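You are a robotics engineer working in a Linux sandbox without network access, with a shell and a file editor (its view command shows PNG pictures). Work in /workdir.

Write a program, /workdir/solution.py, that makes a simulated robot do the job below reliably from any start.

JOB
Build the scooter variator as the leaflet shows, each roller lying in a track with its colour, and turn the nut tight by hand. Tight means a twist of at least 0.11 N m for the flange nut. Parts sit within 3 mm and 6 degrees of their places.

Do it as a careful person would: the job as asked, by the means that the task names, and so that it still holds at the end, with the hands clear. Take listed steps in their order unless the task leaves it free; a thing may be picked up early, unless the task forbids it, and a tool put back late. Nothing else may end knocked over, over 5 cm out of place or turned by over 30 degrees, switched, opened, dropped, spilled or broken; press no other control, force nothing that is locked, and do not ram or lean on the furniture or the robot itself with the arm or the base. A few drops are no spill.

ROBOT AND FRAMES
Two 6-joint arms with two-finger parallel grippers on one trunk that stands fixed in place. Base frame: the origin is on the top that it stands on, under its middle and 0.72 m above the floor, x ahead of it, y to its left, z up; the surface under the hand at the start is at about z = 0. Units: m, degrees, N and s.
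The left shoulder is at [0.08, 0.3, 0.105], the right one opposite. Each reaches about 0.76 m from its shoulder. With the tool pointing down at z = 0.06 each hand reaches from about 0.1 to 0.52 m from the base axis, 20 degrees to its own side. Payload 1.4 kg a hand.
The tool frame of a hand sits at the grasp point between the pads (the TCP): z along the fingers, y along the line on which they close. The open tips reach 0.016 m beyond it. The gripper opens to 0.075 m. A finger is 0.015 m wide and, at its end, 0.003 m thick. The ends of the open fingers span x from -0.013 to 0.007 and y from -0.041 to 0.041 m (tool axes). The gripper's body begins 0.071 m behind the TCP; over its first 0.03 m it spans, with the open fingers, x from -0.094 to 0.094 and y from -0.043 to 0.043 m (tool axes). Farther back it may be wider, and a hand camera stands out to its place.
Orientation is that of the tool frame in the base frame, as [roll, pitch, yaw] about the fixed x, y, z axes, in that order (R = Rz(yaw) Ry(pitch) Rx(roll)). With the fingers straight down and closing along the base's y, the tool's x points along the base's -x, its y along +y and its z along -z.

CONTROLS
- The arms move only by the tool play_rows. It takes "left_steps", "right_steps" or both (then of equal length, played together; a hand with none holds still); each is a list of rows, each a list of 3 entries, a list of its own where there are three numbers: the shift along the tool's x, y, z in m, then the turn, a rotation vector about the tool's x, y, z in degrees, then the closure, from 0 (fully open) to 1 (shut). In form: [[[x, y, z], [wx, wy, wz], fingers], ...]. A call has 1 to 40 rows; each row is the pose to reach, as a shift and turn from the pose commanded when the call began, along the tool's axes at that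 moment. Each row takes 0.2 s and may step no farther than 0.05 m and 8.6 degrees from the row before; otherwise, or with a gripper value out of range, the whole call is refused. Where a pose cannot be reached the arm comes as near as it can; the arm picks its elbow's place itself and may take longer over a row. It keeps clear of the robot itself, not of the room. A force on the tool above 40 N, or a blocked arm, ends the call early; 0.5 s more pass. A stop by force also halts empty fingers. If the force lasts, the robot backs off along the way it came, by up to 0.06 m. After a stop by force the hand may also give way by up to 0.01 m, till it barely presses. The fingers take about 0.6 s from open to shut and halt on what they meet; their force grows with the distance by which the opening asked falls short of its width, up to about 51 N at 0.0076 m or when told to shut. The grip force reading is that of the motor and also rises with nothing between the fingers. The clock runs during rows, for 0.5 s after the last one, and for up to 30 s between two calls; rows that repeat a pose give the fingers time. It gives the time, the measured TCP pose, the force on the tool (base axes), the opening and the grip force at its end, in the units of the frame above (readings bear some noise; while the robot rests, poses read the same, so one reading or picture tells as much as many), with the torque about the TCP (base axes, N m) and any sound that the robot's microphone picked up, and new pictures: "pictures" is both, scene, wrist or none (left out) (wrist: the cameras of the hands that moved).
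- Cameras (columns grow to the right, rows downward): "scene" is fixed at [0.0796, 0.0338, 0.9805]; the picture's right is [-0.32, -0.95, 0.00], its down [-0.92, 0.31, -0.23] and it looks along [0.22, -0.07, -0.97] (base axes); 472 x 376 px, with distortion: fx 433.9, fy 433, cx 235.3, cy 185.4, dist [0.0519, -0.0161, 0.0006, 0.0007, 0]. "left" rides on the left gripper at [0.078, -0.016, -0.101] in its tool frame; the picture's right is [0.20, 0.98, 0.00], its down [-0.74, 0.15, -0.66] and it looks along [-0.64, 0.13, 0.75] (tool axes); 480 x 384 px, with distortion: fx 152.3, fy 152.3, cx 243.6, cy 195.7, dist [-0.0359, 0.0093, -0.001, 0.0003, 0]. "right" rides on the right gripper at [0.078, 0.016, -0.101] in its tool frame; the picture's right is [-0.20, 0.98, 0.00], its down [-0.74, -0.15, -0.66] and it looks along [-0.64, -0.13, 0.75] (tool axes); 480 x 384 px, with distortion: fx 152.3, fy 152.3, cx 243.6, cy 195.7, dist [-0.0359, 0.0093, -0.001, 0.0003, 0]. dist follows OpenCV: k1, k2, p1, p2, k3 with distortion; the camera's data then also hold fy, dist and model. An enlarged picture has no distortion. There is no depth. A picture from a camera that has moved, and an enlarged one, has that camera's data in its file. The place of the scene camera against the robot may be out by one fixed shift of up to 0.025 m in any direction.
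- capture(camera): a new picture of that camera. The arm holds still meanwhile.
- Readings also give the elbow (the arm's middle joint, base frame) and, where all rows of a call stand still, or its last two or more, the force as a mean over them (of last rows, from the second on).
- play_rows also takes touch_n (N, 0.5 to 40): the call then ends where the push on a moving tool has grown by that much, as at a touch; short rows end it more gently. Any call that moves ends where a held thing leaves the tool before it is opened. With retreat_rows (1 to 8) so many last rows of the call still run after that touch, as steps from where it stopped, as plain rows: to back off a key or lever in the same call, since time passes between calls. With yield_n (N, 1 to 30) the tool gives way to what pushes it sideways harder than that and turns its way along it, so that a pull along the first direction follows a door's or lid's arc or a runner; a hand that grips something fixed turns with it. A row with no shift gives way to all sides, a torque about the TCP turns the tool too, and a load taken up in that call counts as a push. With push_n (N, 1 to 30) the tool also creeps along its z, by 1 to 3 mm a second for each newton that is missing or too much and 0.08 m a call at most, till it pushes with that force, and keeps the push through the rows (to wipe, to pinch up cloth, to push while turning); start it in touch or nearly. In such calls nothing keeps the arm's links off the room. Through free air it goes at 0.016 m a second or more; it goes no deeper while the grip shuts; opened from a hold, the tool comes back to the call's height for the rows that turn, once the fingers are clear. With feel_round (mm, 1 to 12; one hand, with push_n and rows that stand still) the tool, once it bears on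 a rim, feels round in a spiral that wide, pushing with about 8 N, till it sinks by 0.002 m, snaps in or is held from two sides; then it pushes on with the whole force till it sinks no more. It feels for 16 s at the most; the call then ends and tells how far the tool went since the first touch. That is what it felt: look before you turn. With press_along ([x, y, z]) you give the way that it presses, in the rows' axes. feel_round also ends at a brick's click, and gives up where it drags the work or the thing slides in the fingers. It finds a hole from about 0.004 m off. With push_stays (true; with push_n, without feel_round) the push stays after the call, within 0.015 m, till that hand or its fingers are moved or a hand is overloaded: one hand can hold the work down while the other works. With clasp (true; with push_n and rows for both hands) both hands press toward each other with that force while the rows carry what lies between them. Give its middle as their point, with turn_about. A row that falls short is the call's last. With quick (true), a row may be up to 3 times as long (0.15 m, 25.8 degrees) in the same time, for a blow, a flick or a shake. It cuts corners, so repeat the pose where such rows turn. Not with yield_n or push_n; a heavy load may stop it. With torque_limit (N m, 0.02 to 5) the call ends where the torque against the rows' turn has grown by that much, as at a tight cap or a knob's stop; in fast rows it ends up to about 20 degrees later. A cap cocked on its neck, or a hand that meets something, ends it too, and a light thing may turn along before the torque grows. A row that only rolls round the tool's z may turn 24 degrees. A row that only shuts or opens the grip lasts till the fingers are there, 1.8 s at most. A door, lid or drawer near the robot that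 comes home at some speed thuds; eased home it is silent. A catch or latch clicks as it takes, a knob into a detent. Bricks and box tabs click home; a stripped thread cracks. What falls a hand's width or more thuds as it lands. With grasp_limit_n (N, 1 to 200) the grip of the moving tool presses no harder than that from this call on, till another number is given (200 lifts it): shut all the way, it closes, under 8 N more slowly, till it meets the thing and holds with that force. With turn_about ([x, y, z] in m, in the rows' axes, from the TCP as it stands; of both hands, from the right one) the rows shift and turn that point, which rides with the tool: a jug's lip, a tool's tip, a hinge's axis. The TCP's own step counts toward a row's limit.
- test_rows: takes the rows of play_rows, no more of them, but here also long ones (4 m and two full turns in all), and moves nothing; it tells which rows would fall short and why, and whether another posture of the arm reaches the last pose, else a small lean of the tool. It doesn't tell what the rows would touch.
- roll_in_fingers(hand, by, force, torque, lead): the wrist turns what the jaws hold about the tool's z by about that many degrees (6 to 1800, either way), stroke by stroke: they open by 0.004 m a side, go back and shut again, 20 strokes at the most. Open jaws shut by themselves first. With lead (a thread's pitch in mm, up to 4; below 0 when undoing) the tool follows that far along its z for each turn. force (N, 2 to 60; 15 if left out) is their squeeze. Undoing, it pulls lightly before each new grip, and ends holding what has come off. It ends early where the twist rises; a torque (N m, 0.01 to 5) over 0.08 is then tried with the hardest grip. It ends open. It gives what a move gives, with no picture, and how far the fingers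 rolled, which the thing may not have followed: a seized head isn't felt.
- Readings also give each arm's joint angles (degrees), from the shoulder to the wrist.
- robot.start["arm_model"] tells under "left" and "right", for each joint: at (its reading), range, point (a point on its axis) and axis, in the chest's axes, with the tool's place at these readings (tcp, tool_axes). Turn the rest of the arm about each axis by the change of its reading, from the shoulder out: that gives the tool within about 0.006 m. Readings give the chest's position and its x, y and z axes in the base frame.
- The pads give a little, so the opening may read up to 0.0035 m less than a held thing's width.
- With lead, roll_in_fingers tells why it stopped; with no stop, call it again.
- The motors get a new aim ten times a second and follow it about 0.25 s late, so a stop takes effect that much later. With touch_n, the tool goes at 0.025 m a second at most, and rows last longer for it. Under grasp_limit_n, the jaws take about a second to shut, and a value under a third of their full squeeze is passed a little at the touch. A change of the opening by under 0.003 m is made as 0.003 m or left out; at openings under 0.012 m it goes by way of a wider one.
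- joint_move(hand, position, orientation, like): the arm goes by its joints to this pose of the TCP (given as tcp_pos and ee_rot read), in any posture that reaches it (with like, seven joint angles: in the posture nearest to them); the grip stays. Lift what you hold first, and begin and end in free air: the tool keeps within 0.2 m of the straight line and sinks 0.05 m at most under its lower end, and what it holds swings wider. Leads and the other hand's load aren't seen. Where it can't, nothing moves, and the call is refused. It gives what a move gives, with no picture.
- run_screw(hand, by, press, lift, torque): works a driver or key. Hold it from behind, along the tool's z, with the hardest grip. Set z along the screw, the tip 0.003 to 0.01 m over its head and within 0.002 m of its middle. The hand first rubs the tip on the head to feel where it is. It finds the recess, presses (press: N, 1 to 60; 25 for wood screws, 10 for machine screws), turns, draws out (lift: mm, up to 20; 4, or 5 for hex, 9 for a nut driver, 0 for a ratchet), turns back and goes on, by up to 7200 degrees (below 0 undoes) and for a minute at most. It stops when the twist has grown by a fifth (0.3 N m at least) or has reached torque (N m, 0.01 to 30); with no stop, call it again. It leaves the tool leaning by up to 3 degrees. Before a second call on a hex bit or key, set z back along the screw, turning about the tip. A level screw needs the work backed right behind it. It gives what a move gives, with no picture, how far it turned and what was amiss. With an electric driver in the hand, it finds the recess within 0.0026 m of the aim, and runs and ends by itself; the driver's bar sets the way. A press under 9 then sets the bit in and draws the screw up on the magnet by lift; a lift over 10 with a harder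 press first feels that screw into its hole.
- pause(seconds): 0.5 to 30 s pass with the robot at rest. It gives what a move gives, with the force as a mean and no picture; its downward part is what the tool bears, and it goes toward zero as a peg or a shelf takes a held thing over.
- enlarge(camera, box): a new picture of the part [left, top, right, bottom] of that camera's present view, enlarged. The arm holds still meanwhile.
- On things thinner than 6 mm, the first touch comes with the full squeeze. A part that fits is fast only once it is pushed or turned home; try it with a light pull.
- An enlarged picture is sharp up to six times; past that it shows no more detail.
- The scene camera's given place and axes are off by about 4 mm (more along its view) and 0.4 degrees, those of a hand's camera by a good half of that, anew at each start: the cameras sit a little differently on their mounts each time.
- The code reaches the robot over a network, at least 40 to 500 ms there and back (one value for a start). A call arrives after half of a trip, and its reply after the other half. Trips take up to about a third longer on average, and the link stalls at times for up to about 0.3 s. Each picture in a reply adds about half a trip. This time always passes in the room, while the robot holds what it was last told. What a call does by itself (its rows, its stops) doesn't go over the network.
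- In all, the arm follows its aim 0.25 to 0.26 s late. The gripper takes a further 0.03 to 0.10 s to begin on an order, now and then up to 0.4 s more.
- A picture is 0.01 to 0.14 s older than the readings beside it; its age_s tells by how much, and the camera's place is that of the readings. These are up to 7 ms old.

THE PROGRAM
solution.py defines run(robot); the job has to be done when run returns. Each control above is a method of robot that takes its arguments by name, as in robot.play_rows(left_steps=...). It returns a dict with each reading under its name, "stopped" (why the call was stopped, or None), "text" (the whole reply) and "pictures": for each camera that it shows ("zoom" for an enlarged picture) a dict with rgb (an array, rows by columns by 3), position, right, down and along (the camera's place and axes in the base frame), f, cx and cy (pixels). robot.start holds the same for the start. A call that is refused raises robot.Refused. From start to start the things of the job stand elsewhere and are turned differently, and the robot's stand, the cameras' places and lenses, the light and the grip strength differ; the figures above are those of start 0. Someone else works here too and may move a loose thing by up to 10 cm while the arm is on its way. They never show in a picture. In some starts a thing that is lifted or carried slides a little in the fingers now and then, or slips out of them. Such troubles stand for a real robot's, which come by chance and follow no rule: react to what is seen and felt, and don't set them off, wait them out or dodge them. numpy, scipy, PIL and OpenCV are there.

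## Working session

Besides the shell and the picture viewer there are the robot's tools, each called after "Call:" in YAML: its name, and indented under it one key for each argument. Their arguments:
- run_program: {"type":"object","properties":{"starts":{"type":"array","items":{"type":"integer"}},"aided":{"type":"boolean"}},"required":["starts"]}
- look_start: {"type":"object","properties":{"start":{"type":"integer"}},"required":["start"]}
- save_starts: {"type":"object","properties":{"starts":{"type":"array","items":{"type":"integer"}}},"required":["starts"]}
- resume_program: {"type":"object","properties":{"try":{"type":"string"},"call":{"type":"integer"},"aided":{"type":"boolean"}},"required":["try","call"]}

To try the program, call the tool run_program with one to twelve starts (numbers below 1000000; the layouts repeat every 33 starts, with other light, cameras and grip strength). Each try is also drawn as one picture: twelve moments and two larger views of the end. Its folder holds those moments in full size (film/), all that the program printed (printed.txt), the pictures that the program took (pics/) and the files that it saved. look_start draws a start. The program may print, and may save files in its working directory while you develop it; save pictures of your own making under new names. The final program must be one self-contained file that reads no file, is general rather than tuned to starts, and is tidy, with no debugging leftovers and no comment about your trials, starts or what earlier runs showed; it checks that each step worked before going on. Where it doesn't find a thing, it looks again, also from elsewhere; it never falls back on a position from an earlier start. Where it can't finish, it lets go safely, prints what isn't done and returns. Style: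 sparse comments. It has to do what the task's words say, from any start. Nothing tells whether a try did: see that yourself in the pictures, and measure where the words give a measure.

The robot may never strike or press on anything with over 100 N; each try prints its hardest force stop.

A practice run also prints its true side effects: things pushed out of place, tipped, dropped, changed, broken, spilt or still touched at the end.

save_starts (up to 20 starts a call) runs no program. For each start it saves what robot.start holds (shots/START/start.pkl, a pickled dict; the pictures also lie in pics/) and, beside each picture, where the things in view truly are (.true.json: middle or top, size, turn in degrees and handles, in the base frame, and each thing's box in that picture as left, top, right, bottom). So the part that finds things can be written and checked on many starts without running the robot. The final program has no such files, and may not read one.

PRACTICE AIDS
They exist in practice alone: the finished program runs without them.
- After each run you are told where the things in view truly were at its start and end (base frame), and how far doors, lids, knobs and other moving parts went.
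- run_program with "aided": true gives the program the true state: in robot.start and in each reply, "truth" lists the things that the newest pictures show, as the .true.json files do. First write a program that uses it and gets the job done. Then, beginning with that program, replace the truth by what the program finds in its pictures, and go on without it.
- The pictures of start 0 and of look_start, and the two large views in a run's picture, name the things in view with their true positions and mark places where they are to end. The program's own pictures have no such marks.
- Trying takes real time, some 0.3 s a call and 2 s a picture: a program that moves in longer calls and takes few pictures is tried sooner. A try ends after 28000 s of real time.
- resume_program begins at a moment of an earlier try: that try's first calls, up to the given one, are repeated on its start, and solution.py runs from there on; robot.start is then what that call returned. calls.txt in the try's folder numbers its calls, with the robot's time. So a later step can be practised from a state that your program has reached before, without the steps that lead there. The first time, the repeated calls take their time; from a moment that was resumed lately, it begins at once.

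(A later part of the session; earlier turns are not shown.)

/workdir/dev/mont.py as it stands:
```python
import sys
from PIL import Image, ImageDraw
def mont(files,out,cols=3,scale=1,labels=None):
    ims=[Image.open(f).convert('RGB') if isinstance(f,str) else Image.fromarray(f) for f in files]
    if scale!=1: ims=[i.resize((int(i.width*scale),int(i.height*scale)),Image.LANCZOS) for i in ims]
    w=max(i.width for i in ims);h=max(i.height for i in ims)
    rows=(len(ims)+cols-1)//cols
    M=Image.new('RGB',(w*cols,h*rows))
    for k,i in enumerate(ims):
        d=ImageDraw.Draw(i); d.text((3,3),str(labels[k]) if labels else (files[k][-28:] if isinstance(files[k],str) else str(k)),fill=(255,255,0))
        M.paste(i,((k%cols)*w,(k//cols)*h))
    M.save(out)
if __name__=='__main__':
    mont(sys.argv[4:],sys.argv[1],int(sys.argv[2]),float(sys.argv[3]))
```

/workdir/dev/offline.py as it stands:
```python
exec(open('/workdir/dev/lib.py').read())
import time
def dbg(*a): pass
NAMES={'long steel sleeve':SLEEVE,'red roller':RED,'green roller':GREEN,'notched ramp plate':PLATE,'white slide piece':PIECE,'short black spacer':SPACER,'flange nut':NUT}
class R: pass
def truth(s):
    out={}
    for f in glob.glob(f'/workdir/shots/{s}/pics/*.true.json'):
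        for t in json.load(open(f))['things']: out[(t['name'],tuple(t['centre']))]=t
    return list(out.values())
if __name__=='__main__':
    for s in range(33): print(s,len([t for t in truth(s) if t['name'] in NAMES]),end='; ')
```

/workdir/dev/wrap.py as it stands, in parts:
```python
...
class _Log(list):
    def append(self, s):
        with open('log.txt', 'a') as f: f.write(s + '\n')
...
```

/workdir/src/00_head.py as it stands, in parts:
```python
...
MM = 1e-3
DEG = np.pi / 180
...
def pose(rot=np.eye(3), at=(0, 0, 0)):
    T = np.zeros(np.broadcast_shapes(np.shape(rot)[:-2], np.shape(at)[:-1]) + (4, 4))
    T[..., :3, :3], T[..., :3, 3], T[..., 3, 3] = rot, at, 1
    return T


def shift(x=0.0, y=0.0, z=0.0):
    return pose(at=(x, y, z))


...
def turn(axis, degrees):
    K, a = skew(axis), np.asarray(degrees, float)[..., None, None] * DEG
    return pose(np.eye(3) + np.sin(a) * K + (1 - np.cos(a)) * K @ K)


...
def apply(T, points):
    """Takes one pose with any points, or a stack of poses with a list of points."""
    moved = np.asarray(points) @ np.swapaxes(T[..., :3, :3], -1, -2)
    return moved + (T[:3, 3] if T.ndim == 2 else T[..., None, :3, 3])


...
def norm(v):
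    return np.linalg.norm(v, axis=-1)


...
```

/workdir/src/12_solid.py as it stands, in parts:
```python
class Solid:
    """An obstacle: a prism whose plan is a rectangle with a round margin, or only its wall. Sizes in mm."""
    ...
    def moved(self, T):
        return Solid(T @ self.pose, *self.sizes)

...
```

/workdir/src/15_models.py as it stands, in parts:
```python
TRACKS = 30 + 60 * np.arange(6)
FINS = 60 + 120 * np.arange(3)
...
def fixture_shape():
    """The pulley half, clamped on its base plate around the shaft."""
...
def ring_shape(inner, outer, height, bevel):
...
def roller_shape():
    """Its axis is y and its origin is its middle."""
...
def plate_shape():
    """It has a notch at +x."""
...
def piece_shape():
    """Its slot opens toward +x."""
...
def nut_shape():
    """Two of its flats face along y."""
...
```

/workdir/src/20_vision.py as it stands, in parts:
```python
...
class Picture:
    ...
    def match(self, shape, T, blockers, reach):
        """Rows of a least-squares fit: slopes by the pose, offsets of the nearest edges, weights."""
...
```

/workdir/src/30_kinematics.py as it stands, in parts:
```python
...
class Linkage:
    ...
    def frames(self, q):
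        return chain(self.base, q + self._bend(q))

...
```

View /workdir/view/z.png

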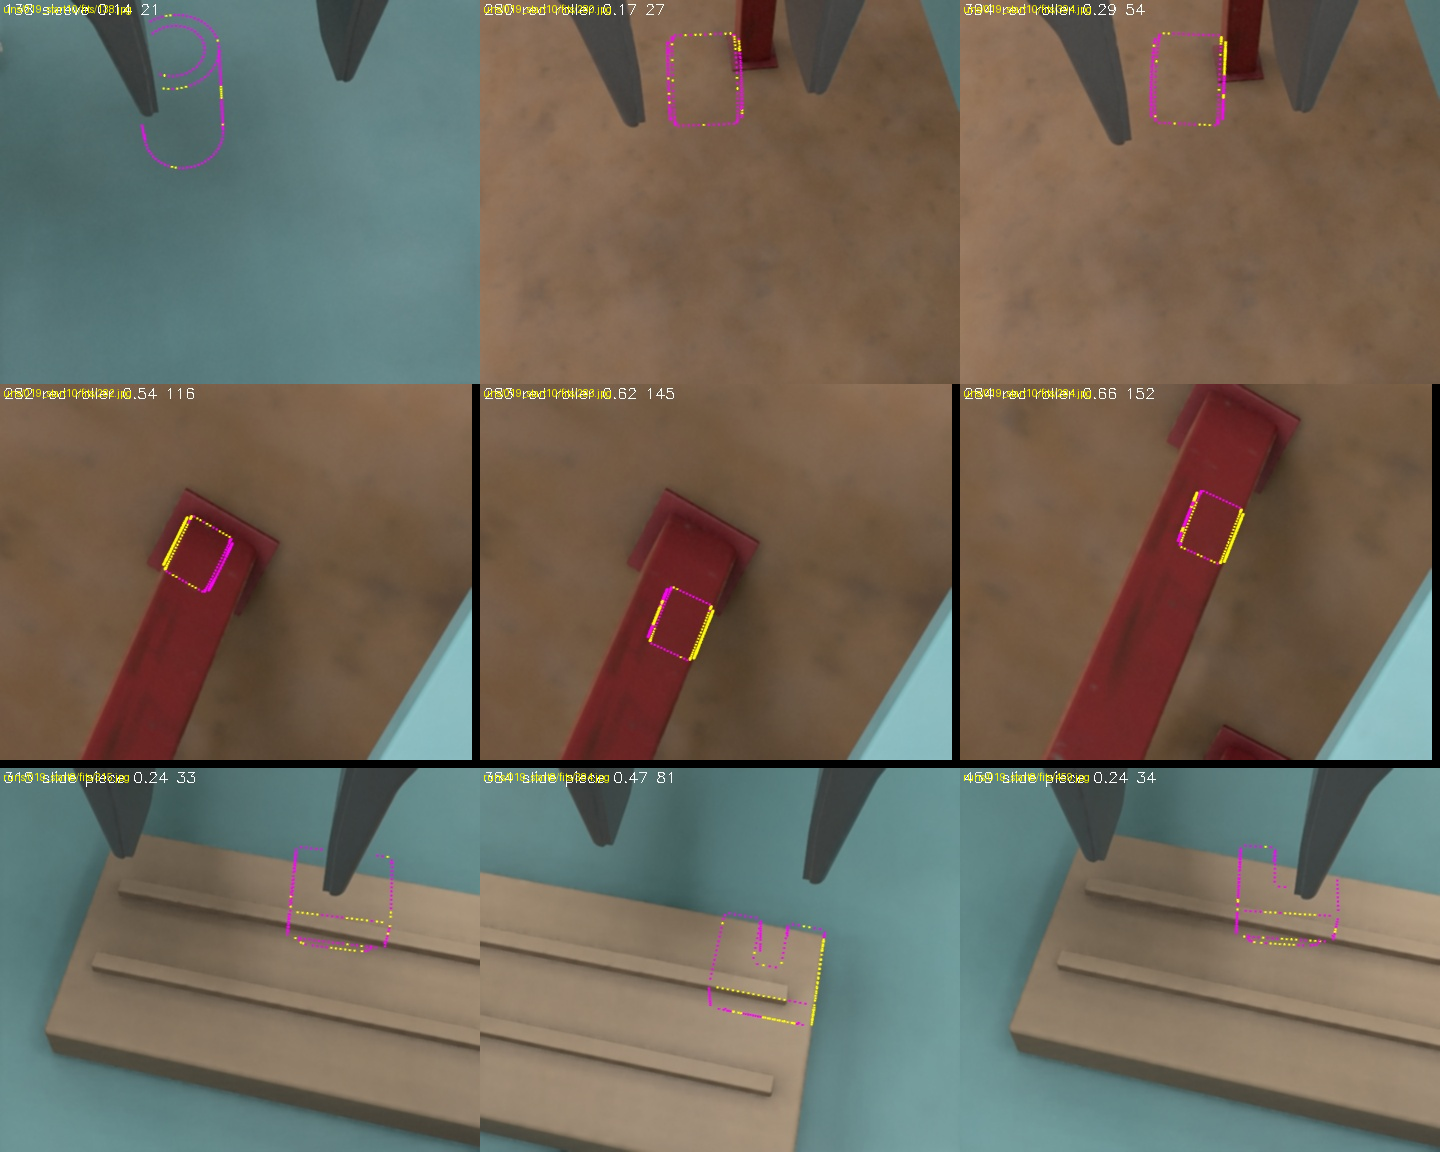

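```bash
cd /workdir && grep -v '^fit' runs/019_start7/log.txt | cut -c1-200 | tail -42; grep -n -B3 SETBACK runs/019_start7/log.txt | cut -c1-150; tail -30 runs/019_start7/calls.txt | cut -c1-150
```

```text
seated slide piece 0.87 89 [ 0.26 -0.25 -0.1  -0.28 -0.03 -1.05] [ 20.96 -36.81  57.6 ]
CHECK calls 484 built 9 cpu 60
plan slide piece 2.7 right lean 10.0 relay False
SETBACK the slide piece is not where it was
plan slide piece 1.6 left lean 0.0 relay False
SETBACK the slide piece is not where it was
plan slide piece 2.9 right lean 10.0 relay False
table slide piece 0.92 dz -0.67 [ 1.71  0.8   0.    0.    0.   -1.4 ]
table slide piece 0.91 dz -1.23 [-0.54 -0.31  0.    0.    0.    0.4 ]
pick slide piece right short -0.0 [ 0.74  0.2   0.15  0.13 -0.19  1.49]
load slide piece 0.94 107 0 depth 1.55 astray 1.1 raw [-0.07 -0.19  1.82  0.05 -0.12 -1.09] fused [ 0.48 -0.01  0.85  0.01  0.   -0.12]
CHECK calls 619 built 9 cpu 95
load slide piece 0.79 93 0 depth 0.70 astray 0.6 raw [ 0.36 -0.    1.09  0.12 -0.07 -0.58] fused [ 0.59  0.03  0.63 -0.    0.05 -0.07]
aim slide piece [ -6.78   2.37 -10.59] [-0.15 -0.29  1.71] [  66.   10.    9.   67.    6. -112.]
load slide piece 0.81 95 0 depth 0.60 astray 0.6 raw [ 0.41  0.    1.02  0.02 -0.01 -0.53] fused [ 0.61  0.04  0.61 -0.02  0.09 -0.06]
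aim slide piece [-0.09  0.64  0.95] [-0.22 -0.36  1.4 ] [  67.   10.   11.   65.    6. -111.]
entered slide piece 0.0 [-0.3  -0.2  -6.54] [ 5.86 -0.27 -3.72]
lowered slide piece 0.4 [-1.8   0.62  2.55] [-1.34  0.3  20.62]
seated slide piece 0.85 94 [ 0.44  0.55 -0.64  1.06 -0.56 -0.21] [-42.54  -0.55  57.06]
CHECK calls 650 built 10 cpu 98
SETBACK the slide piece is out of reach
Traceback (most recent call last):
  File "solution.py", line 1499, in install
    arm, part, hold, stop = self.plan(kind)
                            ~~~~~~~~~^^^^^^
  File "solution.py", line 1446, in plan
    raise Setback(f"the {kind.name} is out of reach")
<run_path>.Setback: the slide piece is out of reach

During handling of the above exception, another exception occurred:

Traceback (most recent call last):
  File "solution.py", line 1675, in run
    try: _run(_Robot(robot))
         ~~~~^^^^^^^^^^^^^^^
  File "solution.py", line 1597, in run
    arm = builder.install(kind)
  File "solution.py", line 1504, in install
    arm.grip(kind.width + PLAY)
    ^^^
UnboundLocalError: cannot access local variable 'arm' where it is not associated with a value

373-plan slide piece 2.7 right lean 10.0 relay False
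374-fit 241 slide piece share 0.17 n 31 moved [ 1.58  0.45  2.59  1.51 -0.67 -6.93]
375-fit 242 slide piece share 0.20 n 36 moved [ 0.84  1.08  0.96  1.39 -0.32 -7.  ]
376:SETBACK the slide piece is not where it was
--
713-plan slide piece 1.6 left lean 0.0 relay False
714-fit 579 slide piece share 0.33 n 54 moved [ 1.57  0.23 -0.21  0.72  0.3  -3.14]
715-fit 580 slide piece share 0.40 n 69 moved [ 0.47 -0.25 -1.97 -1.01  0.22 -0.07]
716:SETBACK the slide piece is not where it was
--
777-fit 629 slide piece share 0.85 n 94 moved [ 0.43  0.56 -0.62  1.07 -0.56 -0.21]
778-seated slide piece 0.85 94 [ 0.44  0.55 -0.64  1.06 -0.56 -0.21] [-42.54  -0.55  57.06]
779-CHECK calls 650 built 10 cpu 98
780:SETBACK the slide piece is out of reach
623 703.4 s enlarge
624 704.9 s play_rows
625 705.8 s play_rows
626 706.6 s play_rows
627 707.5 s play_rows
628 707.7 s enlarge
629 708.2 s enlarge
630 709.7 s play_rows
631 710.6 s play_rows
632 711.5 s play_rows
633 712.4 s play_rows
634 713.2 s play_rows
635 714.1 s play_rows
636 715.0 s play_rows
637 715.9 s play_rows
638 716.7 s play_rows
639 717.6 s play_rows
640 718.5 s play_rows
641 719.4 s play_rows
642 720.3 s play_rows
643 721.2 s play_rows
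644 722.1 s play_rows
645 722.9 s play_rows
646 724.0 s play_rows
647 725.1 s play_rows
648 726.2 s play_rows
649 726.4 s enlarge
650 727.1 s enlarge
651 746.1 s pause
652 746.2 s capture
```

View /workdir/runs/019_start7/film.png

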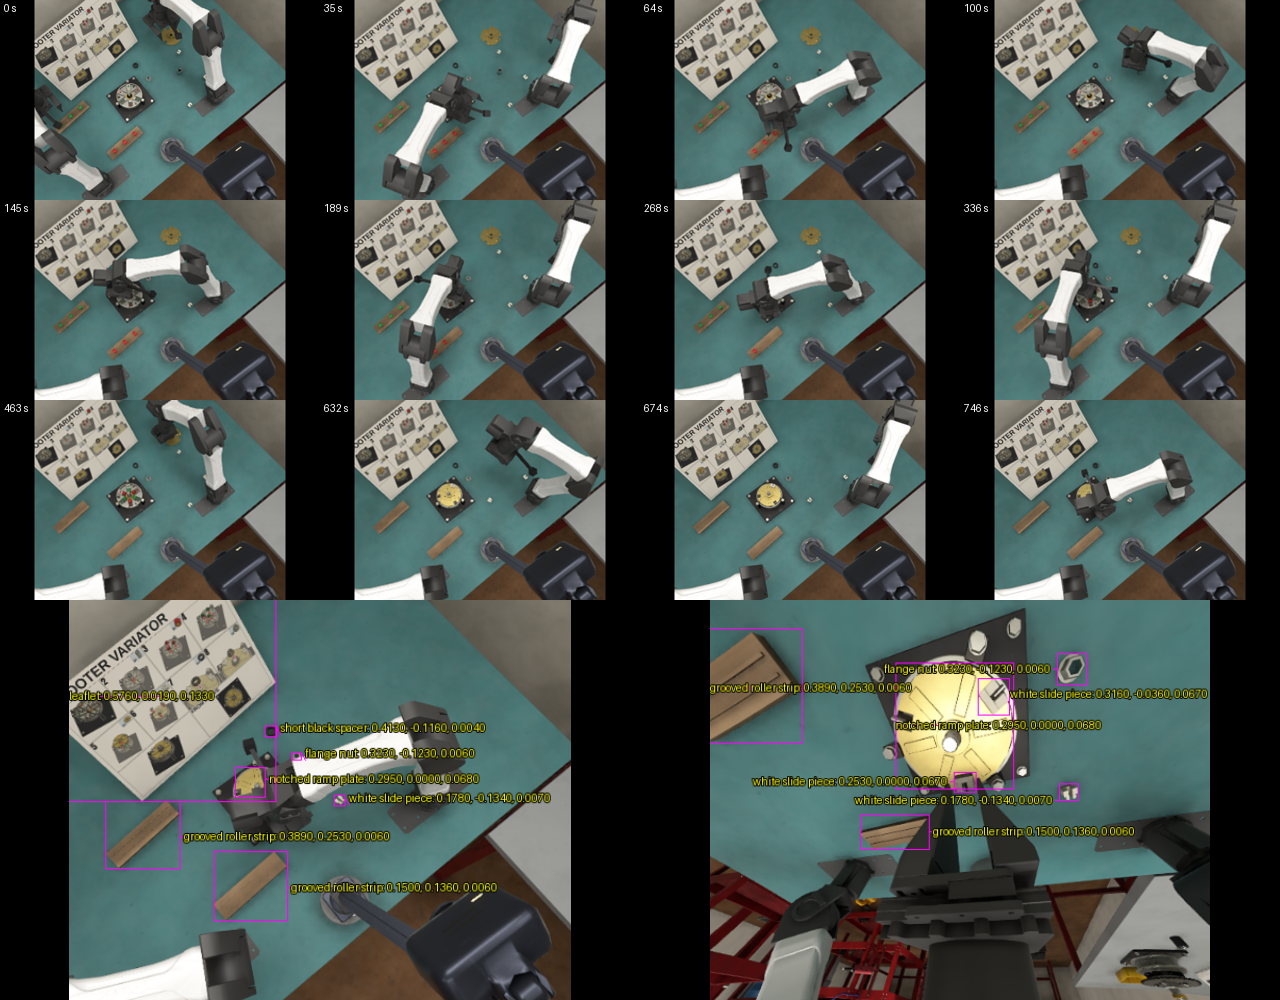

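```bash
cd /workdir && sed -n 480,500p runs/019_start7/calls.txt; ls runs/019_start7/pics | grep png | awk 'NR>0' | sed -n 120,175p | tr '\n' ' '; sed -n 374,440p runs/019_start7/log.txt | cut -c1-60 | awk '$0 ~ /share 0.[5-9]/'
```

```text
480 553.9 s play_rows
481 555.0 s play_rows
482 556.1 s play_rows
483 556.2 s enlarge
484 557.0 s enlarge
485 558.5 s play_rows
486 561.4 s play_rows
487 561.6 s enlarge
488 562.8 s play_rows
489 563.6 s play_rows
490 566.6 s play_rows
491 566.8 s capture
492 567.4 s enlarge
493 568.0 s enlarge
494 568.7 s enlarge
495 569.3 s enlarge
496 569.9 s enlarge
497 570.5 s enlarge
498 571.2 s enlarge
499 571.8 s enlarge
500 575.9 s play_rows
490_zoom.png 491_zoom.png 502_zoom.png 503_zoom.png 526_zoom.png 527_zoom.png 530_zoom.png 534_scene.png 535_zoom.png 536_zoom.png 537_zoom.png 538_zoom.png 539_zoom.png 540_zoom.png 541_zoom.png 542_zoom.png 544_right.png 545_zoom.png 546_zoom.png 547_zoom.png 548_zoom.png 549_zoom.png 551_right.png 552_zoom.png 553_zoom.png 554_zoom.png 555_zoom.png 556_zoom.png 558_right.png 559_zoom.png 560_zoom.png 561_zoom.png 562_zoom.png 563_zoom.png 566_right.png 567_zoom.png 570_left.png 571_zoom.png 572_zoom.png 573_zoom.png 574_zoom.png 575_zoom.png 577_left.png 578_zoom.png 579_zoom.png 580_zoom.png 581_zoom.png 582_zoom.png 584_left.png 585_zoom.png 586_zoom.png 587_zoom.png 588_zoom.png 589_zoom.png 590_zoom.png 592_left.png fit 252 spacer share 0.51 n 104 moved [ 1.76 -0.16 -0.72  0.
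fit 253 nut share 0.67 n 159 moved [ 1.22 -1.89 -4.28  0.18 
fit 254 nut share 0.67 n 158 moved [ 1.53 -1.64 -4.29  0.2  
fit 256 slide piece share 0.84 n 144 moved [ 1.43  0.48 -2.7
fit 257 slide piece share 0.85 n 145 moved [ 1.45  0.21 -2.6
fit 264 spacer share 0.94 n 189 moved [ 0.64 -0.25 -0.7   0.
```

```bash
cd /workdir && export OMP_NUM_THREADS=1; sed -n 377,402p runs/019_start7/log.txt | cut -c1-50; python dev/mont.py view/z.png 3 1 runs/019_start7/fits/{241,244,250,253,256,264}.jpg runs/019_start7/pics/{534_scene,544_right,551_right}.png; grep -v '^fit' runs/019_start2/log.txt | cut -c1-260 | head -20
```

```text
fit 243 sleeve share 0.27 n 44 moved [-0.12  0.31 
fit 244 slide piece share 0.40 n 63 moved [-0.53  
fit 245 slide piece share 0.46 n 73 moved [ 0.37 -
fit 246 spacer share 0.31 n 63 moved [ 0.02  0.3  
fit 247 nut share 0.33 n 74 moved [ 1.34  0.07 -1.
fit 248 nut share 0.34 n 77 moved [ 0.33  0.32 -1.
fit 249 sleeve share 0.38 n 84 moved [-0.8   1.03 
fit 250 slide piece share 0.39 n 59 moved [ 0.6   
fit 251 slide piece share 0.39 n 59 moved [ 0.65  
fit 252 spacer share 0.51 n 104 moved [ 1.76 -0.16
fit 253 nut share 0.67 n 159 moved [ 1.22 -1.89 -4
fit 254 nut share 0.67 n 158 moved [ 1.53 -1.64 -4
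fit 255 sleeve share 0.28 n 61 moved [ 0.99 -2.07 
fit 256 slide piece share 0.84 n 144 moved [ 1.43 
fit 257 slide piece share 0.85 n 145 moved [ 1.45 
fit 258 spacer share 0.25 n 51 moved [-0.05 -3.44 
fit 259 nut share 0.24 n 50 moved [ 0.14 -0.47 -1.
fit 260 nut share 0.23 n 50 moved [ 0.7   1.5   4.
fit 261 sleeve share 0.26 n 57 moved [ 1.9  -1.2  
fit 262 slide piece share 0.27 n 41 moved [-1.88  
fit 263 slide piece share 0.36 n 62 moved [ 0.45 -
fit 264 spacer share 0.94 n 189 moved [ 0.64 -0.25
fit 265 nut share 0.34 n 73 moved [ 0.47  0.7  -0.
fit 266 nut share 0.33 n 70 moved [ 0.79 -0.56 -0.
fit 267 sleeve share 0.14 n 18 moved [-1.29 -0.44 
fit 268 slide piece share 0.36 n 48 moved [-0.22 -
dots [ 10.    -5.17   4.    -9.    12.   -13.  ] []
plan sleeve 1.6 right lean 0.0 relay False
table sleeve 0.77 dz -0.94 [ 0.31  0.1   0.    0.    0.   -0.03]
table sleeve 0.79 dz -0.72 [ 0.21  0.01  0.    0.    0.   -0.03]
pick sleeve right short -0.3 [0.23 0.46 0.26 0.04 0.25 0.01]
CALL 95 play_rows stopped in row 3 (right hand): the held thing left the tool; the commanded pose is now the measured one | clock: 135.8 left_tcp_pos: [0.1509, 0.4564, 0.2053] left_ee_rot: [180.0, 20.1, -120.2] left_wrist_force: [-0.4, -0.4, 0.1] left_torque: 
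SETBACK the sleeve slipped
Traceback (most recent call last):
  File "solution.py", line 1675, in run
    try: _run(_Robot(robot))
         ~~~~^^^^^^^^^^^^^^^
  File "solution.py", line 1597, in run
    arm = builder.install(kind)
  File "solution.py", line 1500, in install
    self.pick(arm, part, hold)
    ~~~~~~~~~^^^^^^^^^^^^^^^^^
  File "solution.py", line 1335, in pick
    arm.glide(shift(z=HOVER) @ tool)
    ~~~~~~~~~^^^^^^^^^^^^^^^^^^^^^^^
  File "solution.py", line 821, in glide
```

View /workdir/view/z.png

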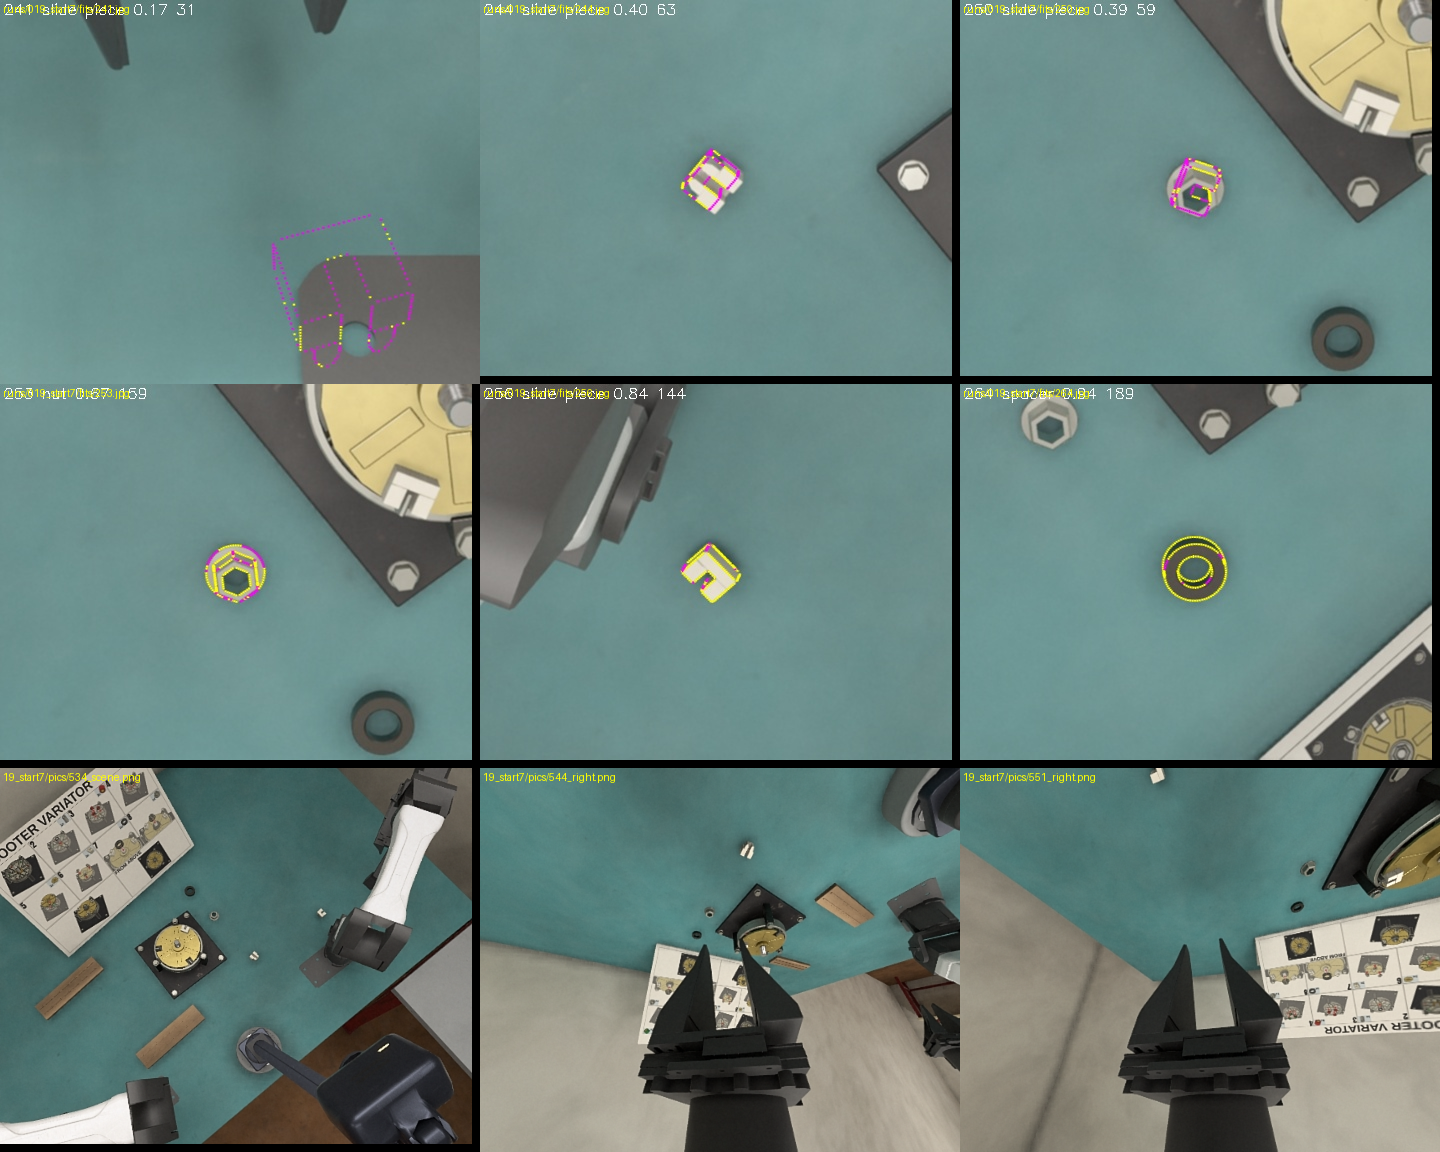

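```bash
cd /workdir && export OMP_NUM_THREADS=1; cat > exp/st.py <<'E'
import sys,glob,re,collections,numpy as np
D=collections.defaultdict(list)
for f in sorted(sum([glob.glob(f'runs/{r}_start*/log.txt') for r in sys.argv[1:]],[])):
    for l in open(f):
        m=re.match(r'(entered|lowered|seated|table|load) ((?:red |green |ramp |slide )?\w+) (-?[\d.]+)',l)
        if m: D[m[1],m[2].split()[-1]].append(float(m[3]))
        m=re.match(r'load ((?:red |green |ramp |slide )?\w+) .*depth (-?[\d.]+) astray (-?[\d.]+)',l)
        if m: D['depth',m[1].split()[-1]].append(float(m[2])); D['astray',m[1].split()[-1]].append(float(m[3]))
for k in sorted(D): print(k,len(D[k]),np.percentile(D[k],[0,5,50,95,100]).round(2))
E
python exp/st.py 019; cat > exp/can.py <<'E'
exec(open('/workdir/dev/offline.py').read())
for s in range(33):
    T=truth(s); can=[t for t in T if 'can' in t['name'] or 'spray' in t['name']]
    if can:
        c=np.array(can[0]['centre']); d=sorted((round(float(norm((np.array(t['centre'])-c)[:2])),3),t['name']) for t in T if t['name'] in NAMES)
        print(s,c,d[0])
print({t['name'] for s in range(33) for t in truth(s)})
E
python exp/can.py | tail -40 | cut -c1-330
```

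```text
('astray', 'nut') 14 [0.2 0.2 0.4 1.1 1.1]
('astray', 'piece') 54 [0.4  0.4  0.75 1.   1.1 ]
('astray', 'plate') 22 [0.1 0.1 0.1 0.2 0.2]
('astray', 'roller') 93 [0.2 0.2 0.5 1.1 1.3]
('astray', 'sleeve') 21 [0.5 0.5 0.7 1.  1. ]
('astray', 'spacer') 14 [0.2  0.26 0.5  0.7  0.7 ]
('depth', 'nut') 14 [-0.07 -0.04  1.02  1.76  1.78]
('depth', 'piece') 54 [0.47 0.57 1.9  3.13 3.28]
('depth', 'plate') 22 [-0.33 -0.32  0.92  1.56  1.6 ]
('depth', 'roller') 93 [-1.53 -1.24  0.75  3.42  3.64]
('depth', 'sleeve') 21 [1.27 1.45 3.21 3.56 3.57]
('depth', 'spacer') 14 [0.45 0.46 1.52 2.38 2.38]
('entered', 'nut') 4 [-1.4  -1.26 -0.3   0.07  0.1 ]
('entered', 'piece') 15 [-1.1  -1.03  0.    0.3   0.3 ]
('entered', 'plate') 6 [-2.   -1.68 -0.45 -0.02  0.1 ]
('entered', 'roller') 38 [-1.3  -0.76 -0.15  0.4   0.6 ]
('entered', 'sleeve') 7 [-0.6  -0.51 -0.1   0.24  0.3 ]
('entered', 'spacer') 4 [-0.3  -0.28 -0.15  0.07  0.1 ]
('load', 'nut') 14 [0.79 0.8  0.86 0.92 0.94]
('load', 'piece') 54 [0.77 0.79 0.9  0.95 0.95]
('load', 'plate') 22 [0.81 0.82 0.86 0.89 0.9 ]
('load', 'roller') 93 [0.54 0.64 0.78 0.87 0.89]
('load', 'sleeve') 21 [0.76 0.79 0.86 0.92 0.92]
('load', 'spacer') 14 [0.89 0.9  0.96 0.99 0.99]
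('lowered', 'nut') 4 [1.9  1.98 2.7  3.34 3.4 ]
('lowered', 'piece') 15 [0.3  0.3  0.9  1.58 2.  ]
('lowered', 'plate') 6 [1.5  1.58 1.95 2.42 2.5 ]
('lowered', 'roller') 38 [-1.3  -0.76 -0.15  0.4   0.4 ]
('lowered', 'sleeve') 7 [-2.1  -1.86 -0.4   0.18  0.3 ]
('lowered', 'spacer') 4 [2.3  2.33 2.6  3.12 3.2 ]
('seated', 'piece') 15 [0.78 0.79 0.86 0.94 0.98]
('seated', 'plate') 6 [0.84 0.84 0.9  0.92 0.92]
('seated', 'roller') 38 [0.53 0.6  0.76 0.86 0.88]
('seated', 'sleeve') 7 [0.81 0.82 0.87 0.89 0.89]
('seated', 'spacer') 4 [0.72 0.73 0.78 0.87 0.88]
('table', 'nut') 8 [0.73 0.73 0.84 0.89 0.9 ]
('table', 'piece') 30 [0.81 0.82 0.88 0.93 0.94]
('table', 'plate') 12 [0.78 0.81 0.9  0.93 0.94]
('table', 'roller') 76 [0.69 0.72 0.8  0.85 0.87]
('table', 'sleeve') 16 [0.68 0.68 0.82 0.88 0.9 ]
('table', 'spacer') 8 [0.74 0.74 0.88 0.94 0.94]
0 13; 1 13; 2 13; 3 13; 4 13; 5 13; 6 13; 7 13; 8 13; 9 13; 10 12; 11 13; 12 13; 13 13; 14 13; 15 13; 16 13; 17 13; 18 13; 19 12; 20 12; 21 12; 22 13; 23 13; 24 13; 25 13; 26 13; 27 12; 28 12; 29 12; 30 13; 31 13; 32 13; 0 [0.675 0.5   0.095] (0.371, 'green roller')
10 [0.675 0.3   0.095] (0.365, 'green roller')
11 [0.675 0.4   0.095] (0.406, 'green roller')
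15 [0.625 0.5   0.095] (0.354, 'green roller')
17 [0.675 0.5   0.095] (0.398, 'green roller')
18 [0.675 0.5   0.095] (0.334, 'green roller')
19 [0.675 0.6   0.095] (0.39, 'green roller')
20 [0.675 0.5   0.095] (0.347, 'green roller')
21 [0.675 0.55  0.095] (0.351, 'green roller')
22 [0.575 0.5   0.095] (0.335, 'green roller')
23 [0.675 0.4   0.095] (0.369, 'green roller')
25 [0.675 0.5   0.095] (0.444, 'green roller')
27 [0.675 0.6   0.095] (0.377, 'green roller')
28 [0.675 0.4   0.095] (0.377, 'green roller')
29 [0.625 0.65  0.095] (0.34, 'green roller')
{'flange nut', 'grooved roller strip', 'red roller', 'long steel sleeve', 'green roller', 'white slide piece', 'leaflet', 'belt spray can', 'short black spacer', 'notched ramp plate'}
```

```bash
cd /workdir && mkdir -p old && cp -r src old/src_019 && cat > src/25_kinds.py <<'E'


# ---------------------------------------------------------------- the parts

TIP = np.array([1.2, 0, 16]) * MM
DOWN = turn(Y, 180)
PITCHES = np.arange(-40, 41, 10.0)


def flat(poses):
    return np.reshape(poses, (-1, 4, 4))


def spins(step, axis=Z, period=360):
    return turn(axis, np.arange(0, period, step))


def upright(z0, z1, radius=0.0, half=(0, 0)):
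    return Solid(pose(), z0, z1, radius, half)


class Grip:
    """Tool poses in a part's frame at which the pads hold it across a width, given in mm."""

    def __init__(self, width, holds):
        self.width, self.holds = width * MM, flat(holds)


def from_above(width, floor, step):
    """Grasps on a part's axis, with the lowest corner of the fingertips at a height of floor mm."""
    return Grip(width, [spins(step) @ shift(z=(floor + 5.3 * abs(np.sin(pitch * DEG))) * MM) @ DOWN @ turn(Y, pitch) @ shift(*-TIP)
                        for pitch in PITCHES])


def from_around(width, height, frames):
    """Grasps from all sides that close along the y of one of the frames."""
    return Grip(width, shift(z=height * MM) @ flat(flat(frames)[:, None] @ spins(10, Y))[:, None] @ spins(180) @ shift(*2 * MM * Z - TIP))


class Kind:
    """A sort of part. Its frame has z up as it lies in the variator. Sizes are given in mm.

    Its first grip serves to fit it, the others to turn it over. It looks the same after each of its symmetries.
    Its lies are the ways it can rest on a top: a tilt, and the period in which its look repeats with the yaw.
    Coming down to its seat, it may first touch at mouth above it, and it is let go at drop above it."""

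    def __init__(self, name, shape, solids, grips, symmetries, lies, mouth, drop=0.0, axis=0 * Z, ups=(Z,)):
        self.name, self.shape, self.solids, self.grips, self.symmetries = name, shape, solids, grips, flat(symmetries)
        self.mouth, self.drop, self.axis, self.ups = mouth * MM, drop * MM, axis, np.array(ups)
        self.rise = max(self.mouth - self.drop + 0.01, 0.02)
        self.middle = (shape.points.max(0) + shape.points.min(0)) / 2 * Z
        self.radius = norm(shape.points - self.middle).max()
        self.lies = [self.standing(spins(10, Z, period or 1) @ tilt) for tilt, period in lies]

    def standing(self, T):
        """The poses, shifted so that the part touches z = 0 with its middle over the origin."""
        points = np.vstack([self.shape.points, [self.middle * min(0, np.sign(self.shape.points[:, 2].min()))]])
        at = apply(T, self.middle[None])[..., 0, :] * [1, 1, 0] + apply(T, points)[..., 2].min(-1)[..., None] * Z
        return pose(at=-at) @ T

    def tilt(self, T):
        """Degrees by which the part is off lying as it has to."""
        return np.arccos((T[..., 2, :3] @ self.ups.T).max(-1).clip(-1, 1)) / DEG


def roller(colour):
    by_faces = Grip(14, spins(180)[:, None] @ DOWN @ turn(Y, PITCHES) @ shift(*2 * MM * Z - TIP))
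    grips = [by_faces, from_around(18, 0, spins(15, Y, 180) @ turn(Z, 90))]
    return Kind(colour + " roller", roller_shape(), [Solid(turn(X, 90), -7, 7, 9)], grips,
                spins(180)[:, None] @ turn(Y, np.arange(-80, 81, 10)), [(pose(), 180), (turn(X, 90), 0)],
                8.5, 3.5, Y, spins(5, Y)[:, :3, 2])


def ring(name, inner, outer, height, bevel, floor, mouth, drop):
    grips = [from_above(2 * outer, floor, 15), from_around(2 * outer, height / 2, spins(15, Z, 180))]
    return Kind(name, ring_shape(inner, outer, height, bevel), [upright(0, height, outer)], grips, spins(15),
                [(pose(), 0), (turn(Y, 90), 180)], mouth, drop, Z, (Z, -Z))


SLEEVE = ring("sleeve", 7.18, 10.55, 39.2, 0.9, 28, 72, 4)
RED, GREEN = roller("red"), roller("green")
PLATE = Kind("ramp plate", plate_shape(), [upright(0, 3.4, 51), upright(0, 11, 14)], [from_above(28, 5, 15)], spins(120),
             [(pose(), 120)], 33)
PIECE = Kind("slide piece", piece_shape(), [upright(0, 17, half=(7, 9))],
             [from_above(18, 9.5, 180), from_around(18, 9.5, pose()), from_around(14, 9.5, turn(Z, 90))], pose(),
             [(tilt, 360) for tilt in (*spins(90, Y), turn(X, 90), turn(X, -90))], 12.5)
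SPACER = ring("spacer", 7.18, 12.98, 8, 0.35, 2, 22, 0)
NUT = Kind("nut", nut_shape(), [upright(0, 2.4, 12), upright(0, 12, 9)],
           [from_above(17, 4.2, 60), from_around(24, 1.5, spins(15, Z, 180))], spins(60),
           [(pose(), 60), (turn(X, 111), 360), (DOWN, 60)], 7.6)
STOCK = {SLEEVE: 1, RED: 3, GREEN: 3, PLATE: 1, PIECE: 3, SPACER: 1, NUT: 1}
ROLLERS = RED, GREEN
GROOVE = 10.2 * MM
FIXTURE = fixture_shape()

TRACK_SEATS = turn(Z, TRACKS) @ shift(25 * MM, 0, 53 * MM)
SEATS = {SLEEVE: [shift(z=22.8 * MM)], PLATE: [turn(Z, FINS[0]) @ shift(z=62 * MM)], SPACER: [shift(z=73 * MM)],
         PIECE: turn(Z, FINS) @ shift(42.1 * MM, 0, 57.7 * MM), NUT: [shift(z=87.5 * MM)]}


class Part:
    def __init__(self, kind, T):
        self.kind, self.pose = kind, T

    def middle(self):
        return apply(self.pose, self.kind.middle)

    def heights(self):
        return apply(self.pose, self.kind.shape.points)[:, 2]

    def solids(self):
        return [solid.moved(self.pose) for solid in self.kind.solids]
E
python - <<'E'
import re
p='/workdir/src/25_kinds.py'; s=open(p).read()
s=s.replace("""        points = np.vstack([self.shape.points, [self.middle * min(0, np.sign(self.shape.points[:, 2].min()))]])
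        at = apply(T, self.middle[None])[..., 0, :] * [1, 1, 0] + apply(T, points)[..., 2].min(-1)[..., None] * Z
        return pose(at=-at) @ T
""","""        lowest = np.minimum(apply(T, self.shape.points)[..., 2].min(-1), T[..., 2, 3])
        return pose(at=-apply(T, self.middle[None])[..., 0, :] * [1, 1, 0] - lowest[..., None] * Z) @ T
""")
open(p,'w').write(s)
E
export OMP_NUM_THREADS=1; cat > exp/k1.py <<'E'
import glob
for f in ['00_head','10_shape','12_solid','15_models','20_vision','25_kinds']: exec(open(f'/workdir/src/{f}.py').read())
np.set_printoptions(precision=2,suppress=True,linewidth=170)
for k in STOCK:
    print(k.name,k.middle*1e3,round(k.radius*1e3,1),[len(g.holds) for g in k.grips],[(len(l),(apply(l[0],k.middle)*1e3).round(1).tolist(),round(float(k.tilt(l[0])))) for l in k.lies], k.lies[0][0][:3,3]*1e3)
E
python exp/k1.py
```

```text
sleeve [ 0.   0.  19.6] 21.5 [216, 864] [(1, [0.0, 0.0, 19.6], 0), (18, [0.0, 0.0, 10.5], 90)] [0. 0. 0.]
red roller [0. 0. 0.] 10.8 [18, 864] [(18, [0.0, 0.0, 8.9], 0), (1, [0.0, 0.0, 7.0], 90)] [0.   0.   8.95]
green roller [0. 0. 0.] 10.8 [18, 864] [(18, [0.0, 0.0, 8.9], 0), (1, [0.0, 0.0, 7.0], 90)] [0.   0.   8.95]
ramp plate [-0.   -0.    7.15] 50.6 [216] [(12, [0.0, 0.0, 7.2], 0)] [0. 0. 0.]
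slide piece [0.  0.  8.5] 13.7 [18, 72, 72] [(36, [0.0, 0.0, 8.5], 0), (36, [0.0, 0.0, 7.0], 90), (36, [0.0, 0.0, 8.5], 180), (36, [0.0, 0.0, 7.0], 90), (36, [0.0, 0.0, 9.0], 90), (36, [0.0, 0.0, 9.0], 90)] [0. 0. 0.]
spacer [-0.  0.  4.] 13.5 [216, 864] [(1, [0.0, 0.0, 4.0], 0), (18, [0.0, 0.0, 13.0], 90)] [0. 0. 0.]
nut [-0.  0.  6.] 12.7 [54, 864] [(6, [0.0, 0.0, 6.0], 0), (36, [0.0, 0.0, 9.7], 111), (6, [0.0, 0.0, 6.0], 180)] [0. 0. 0.]
```

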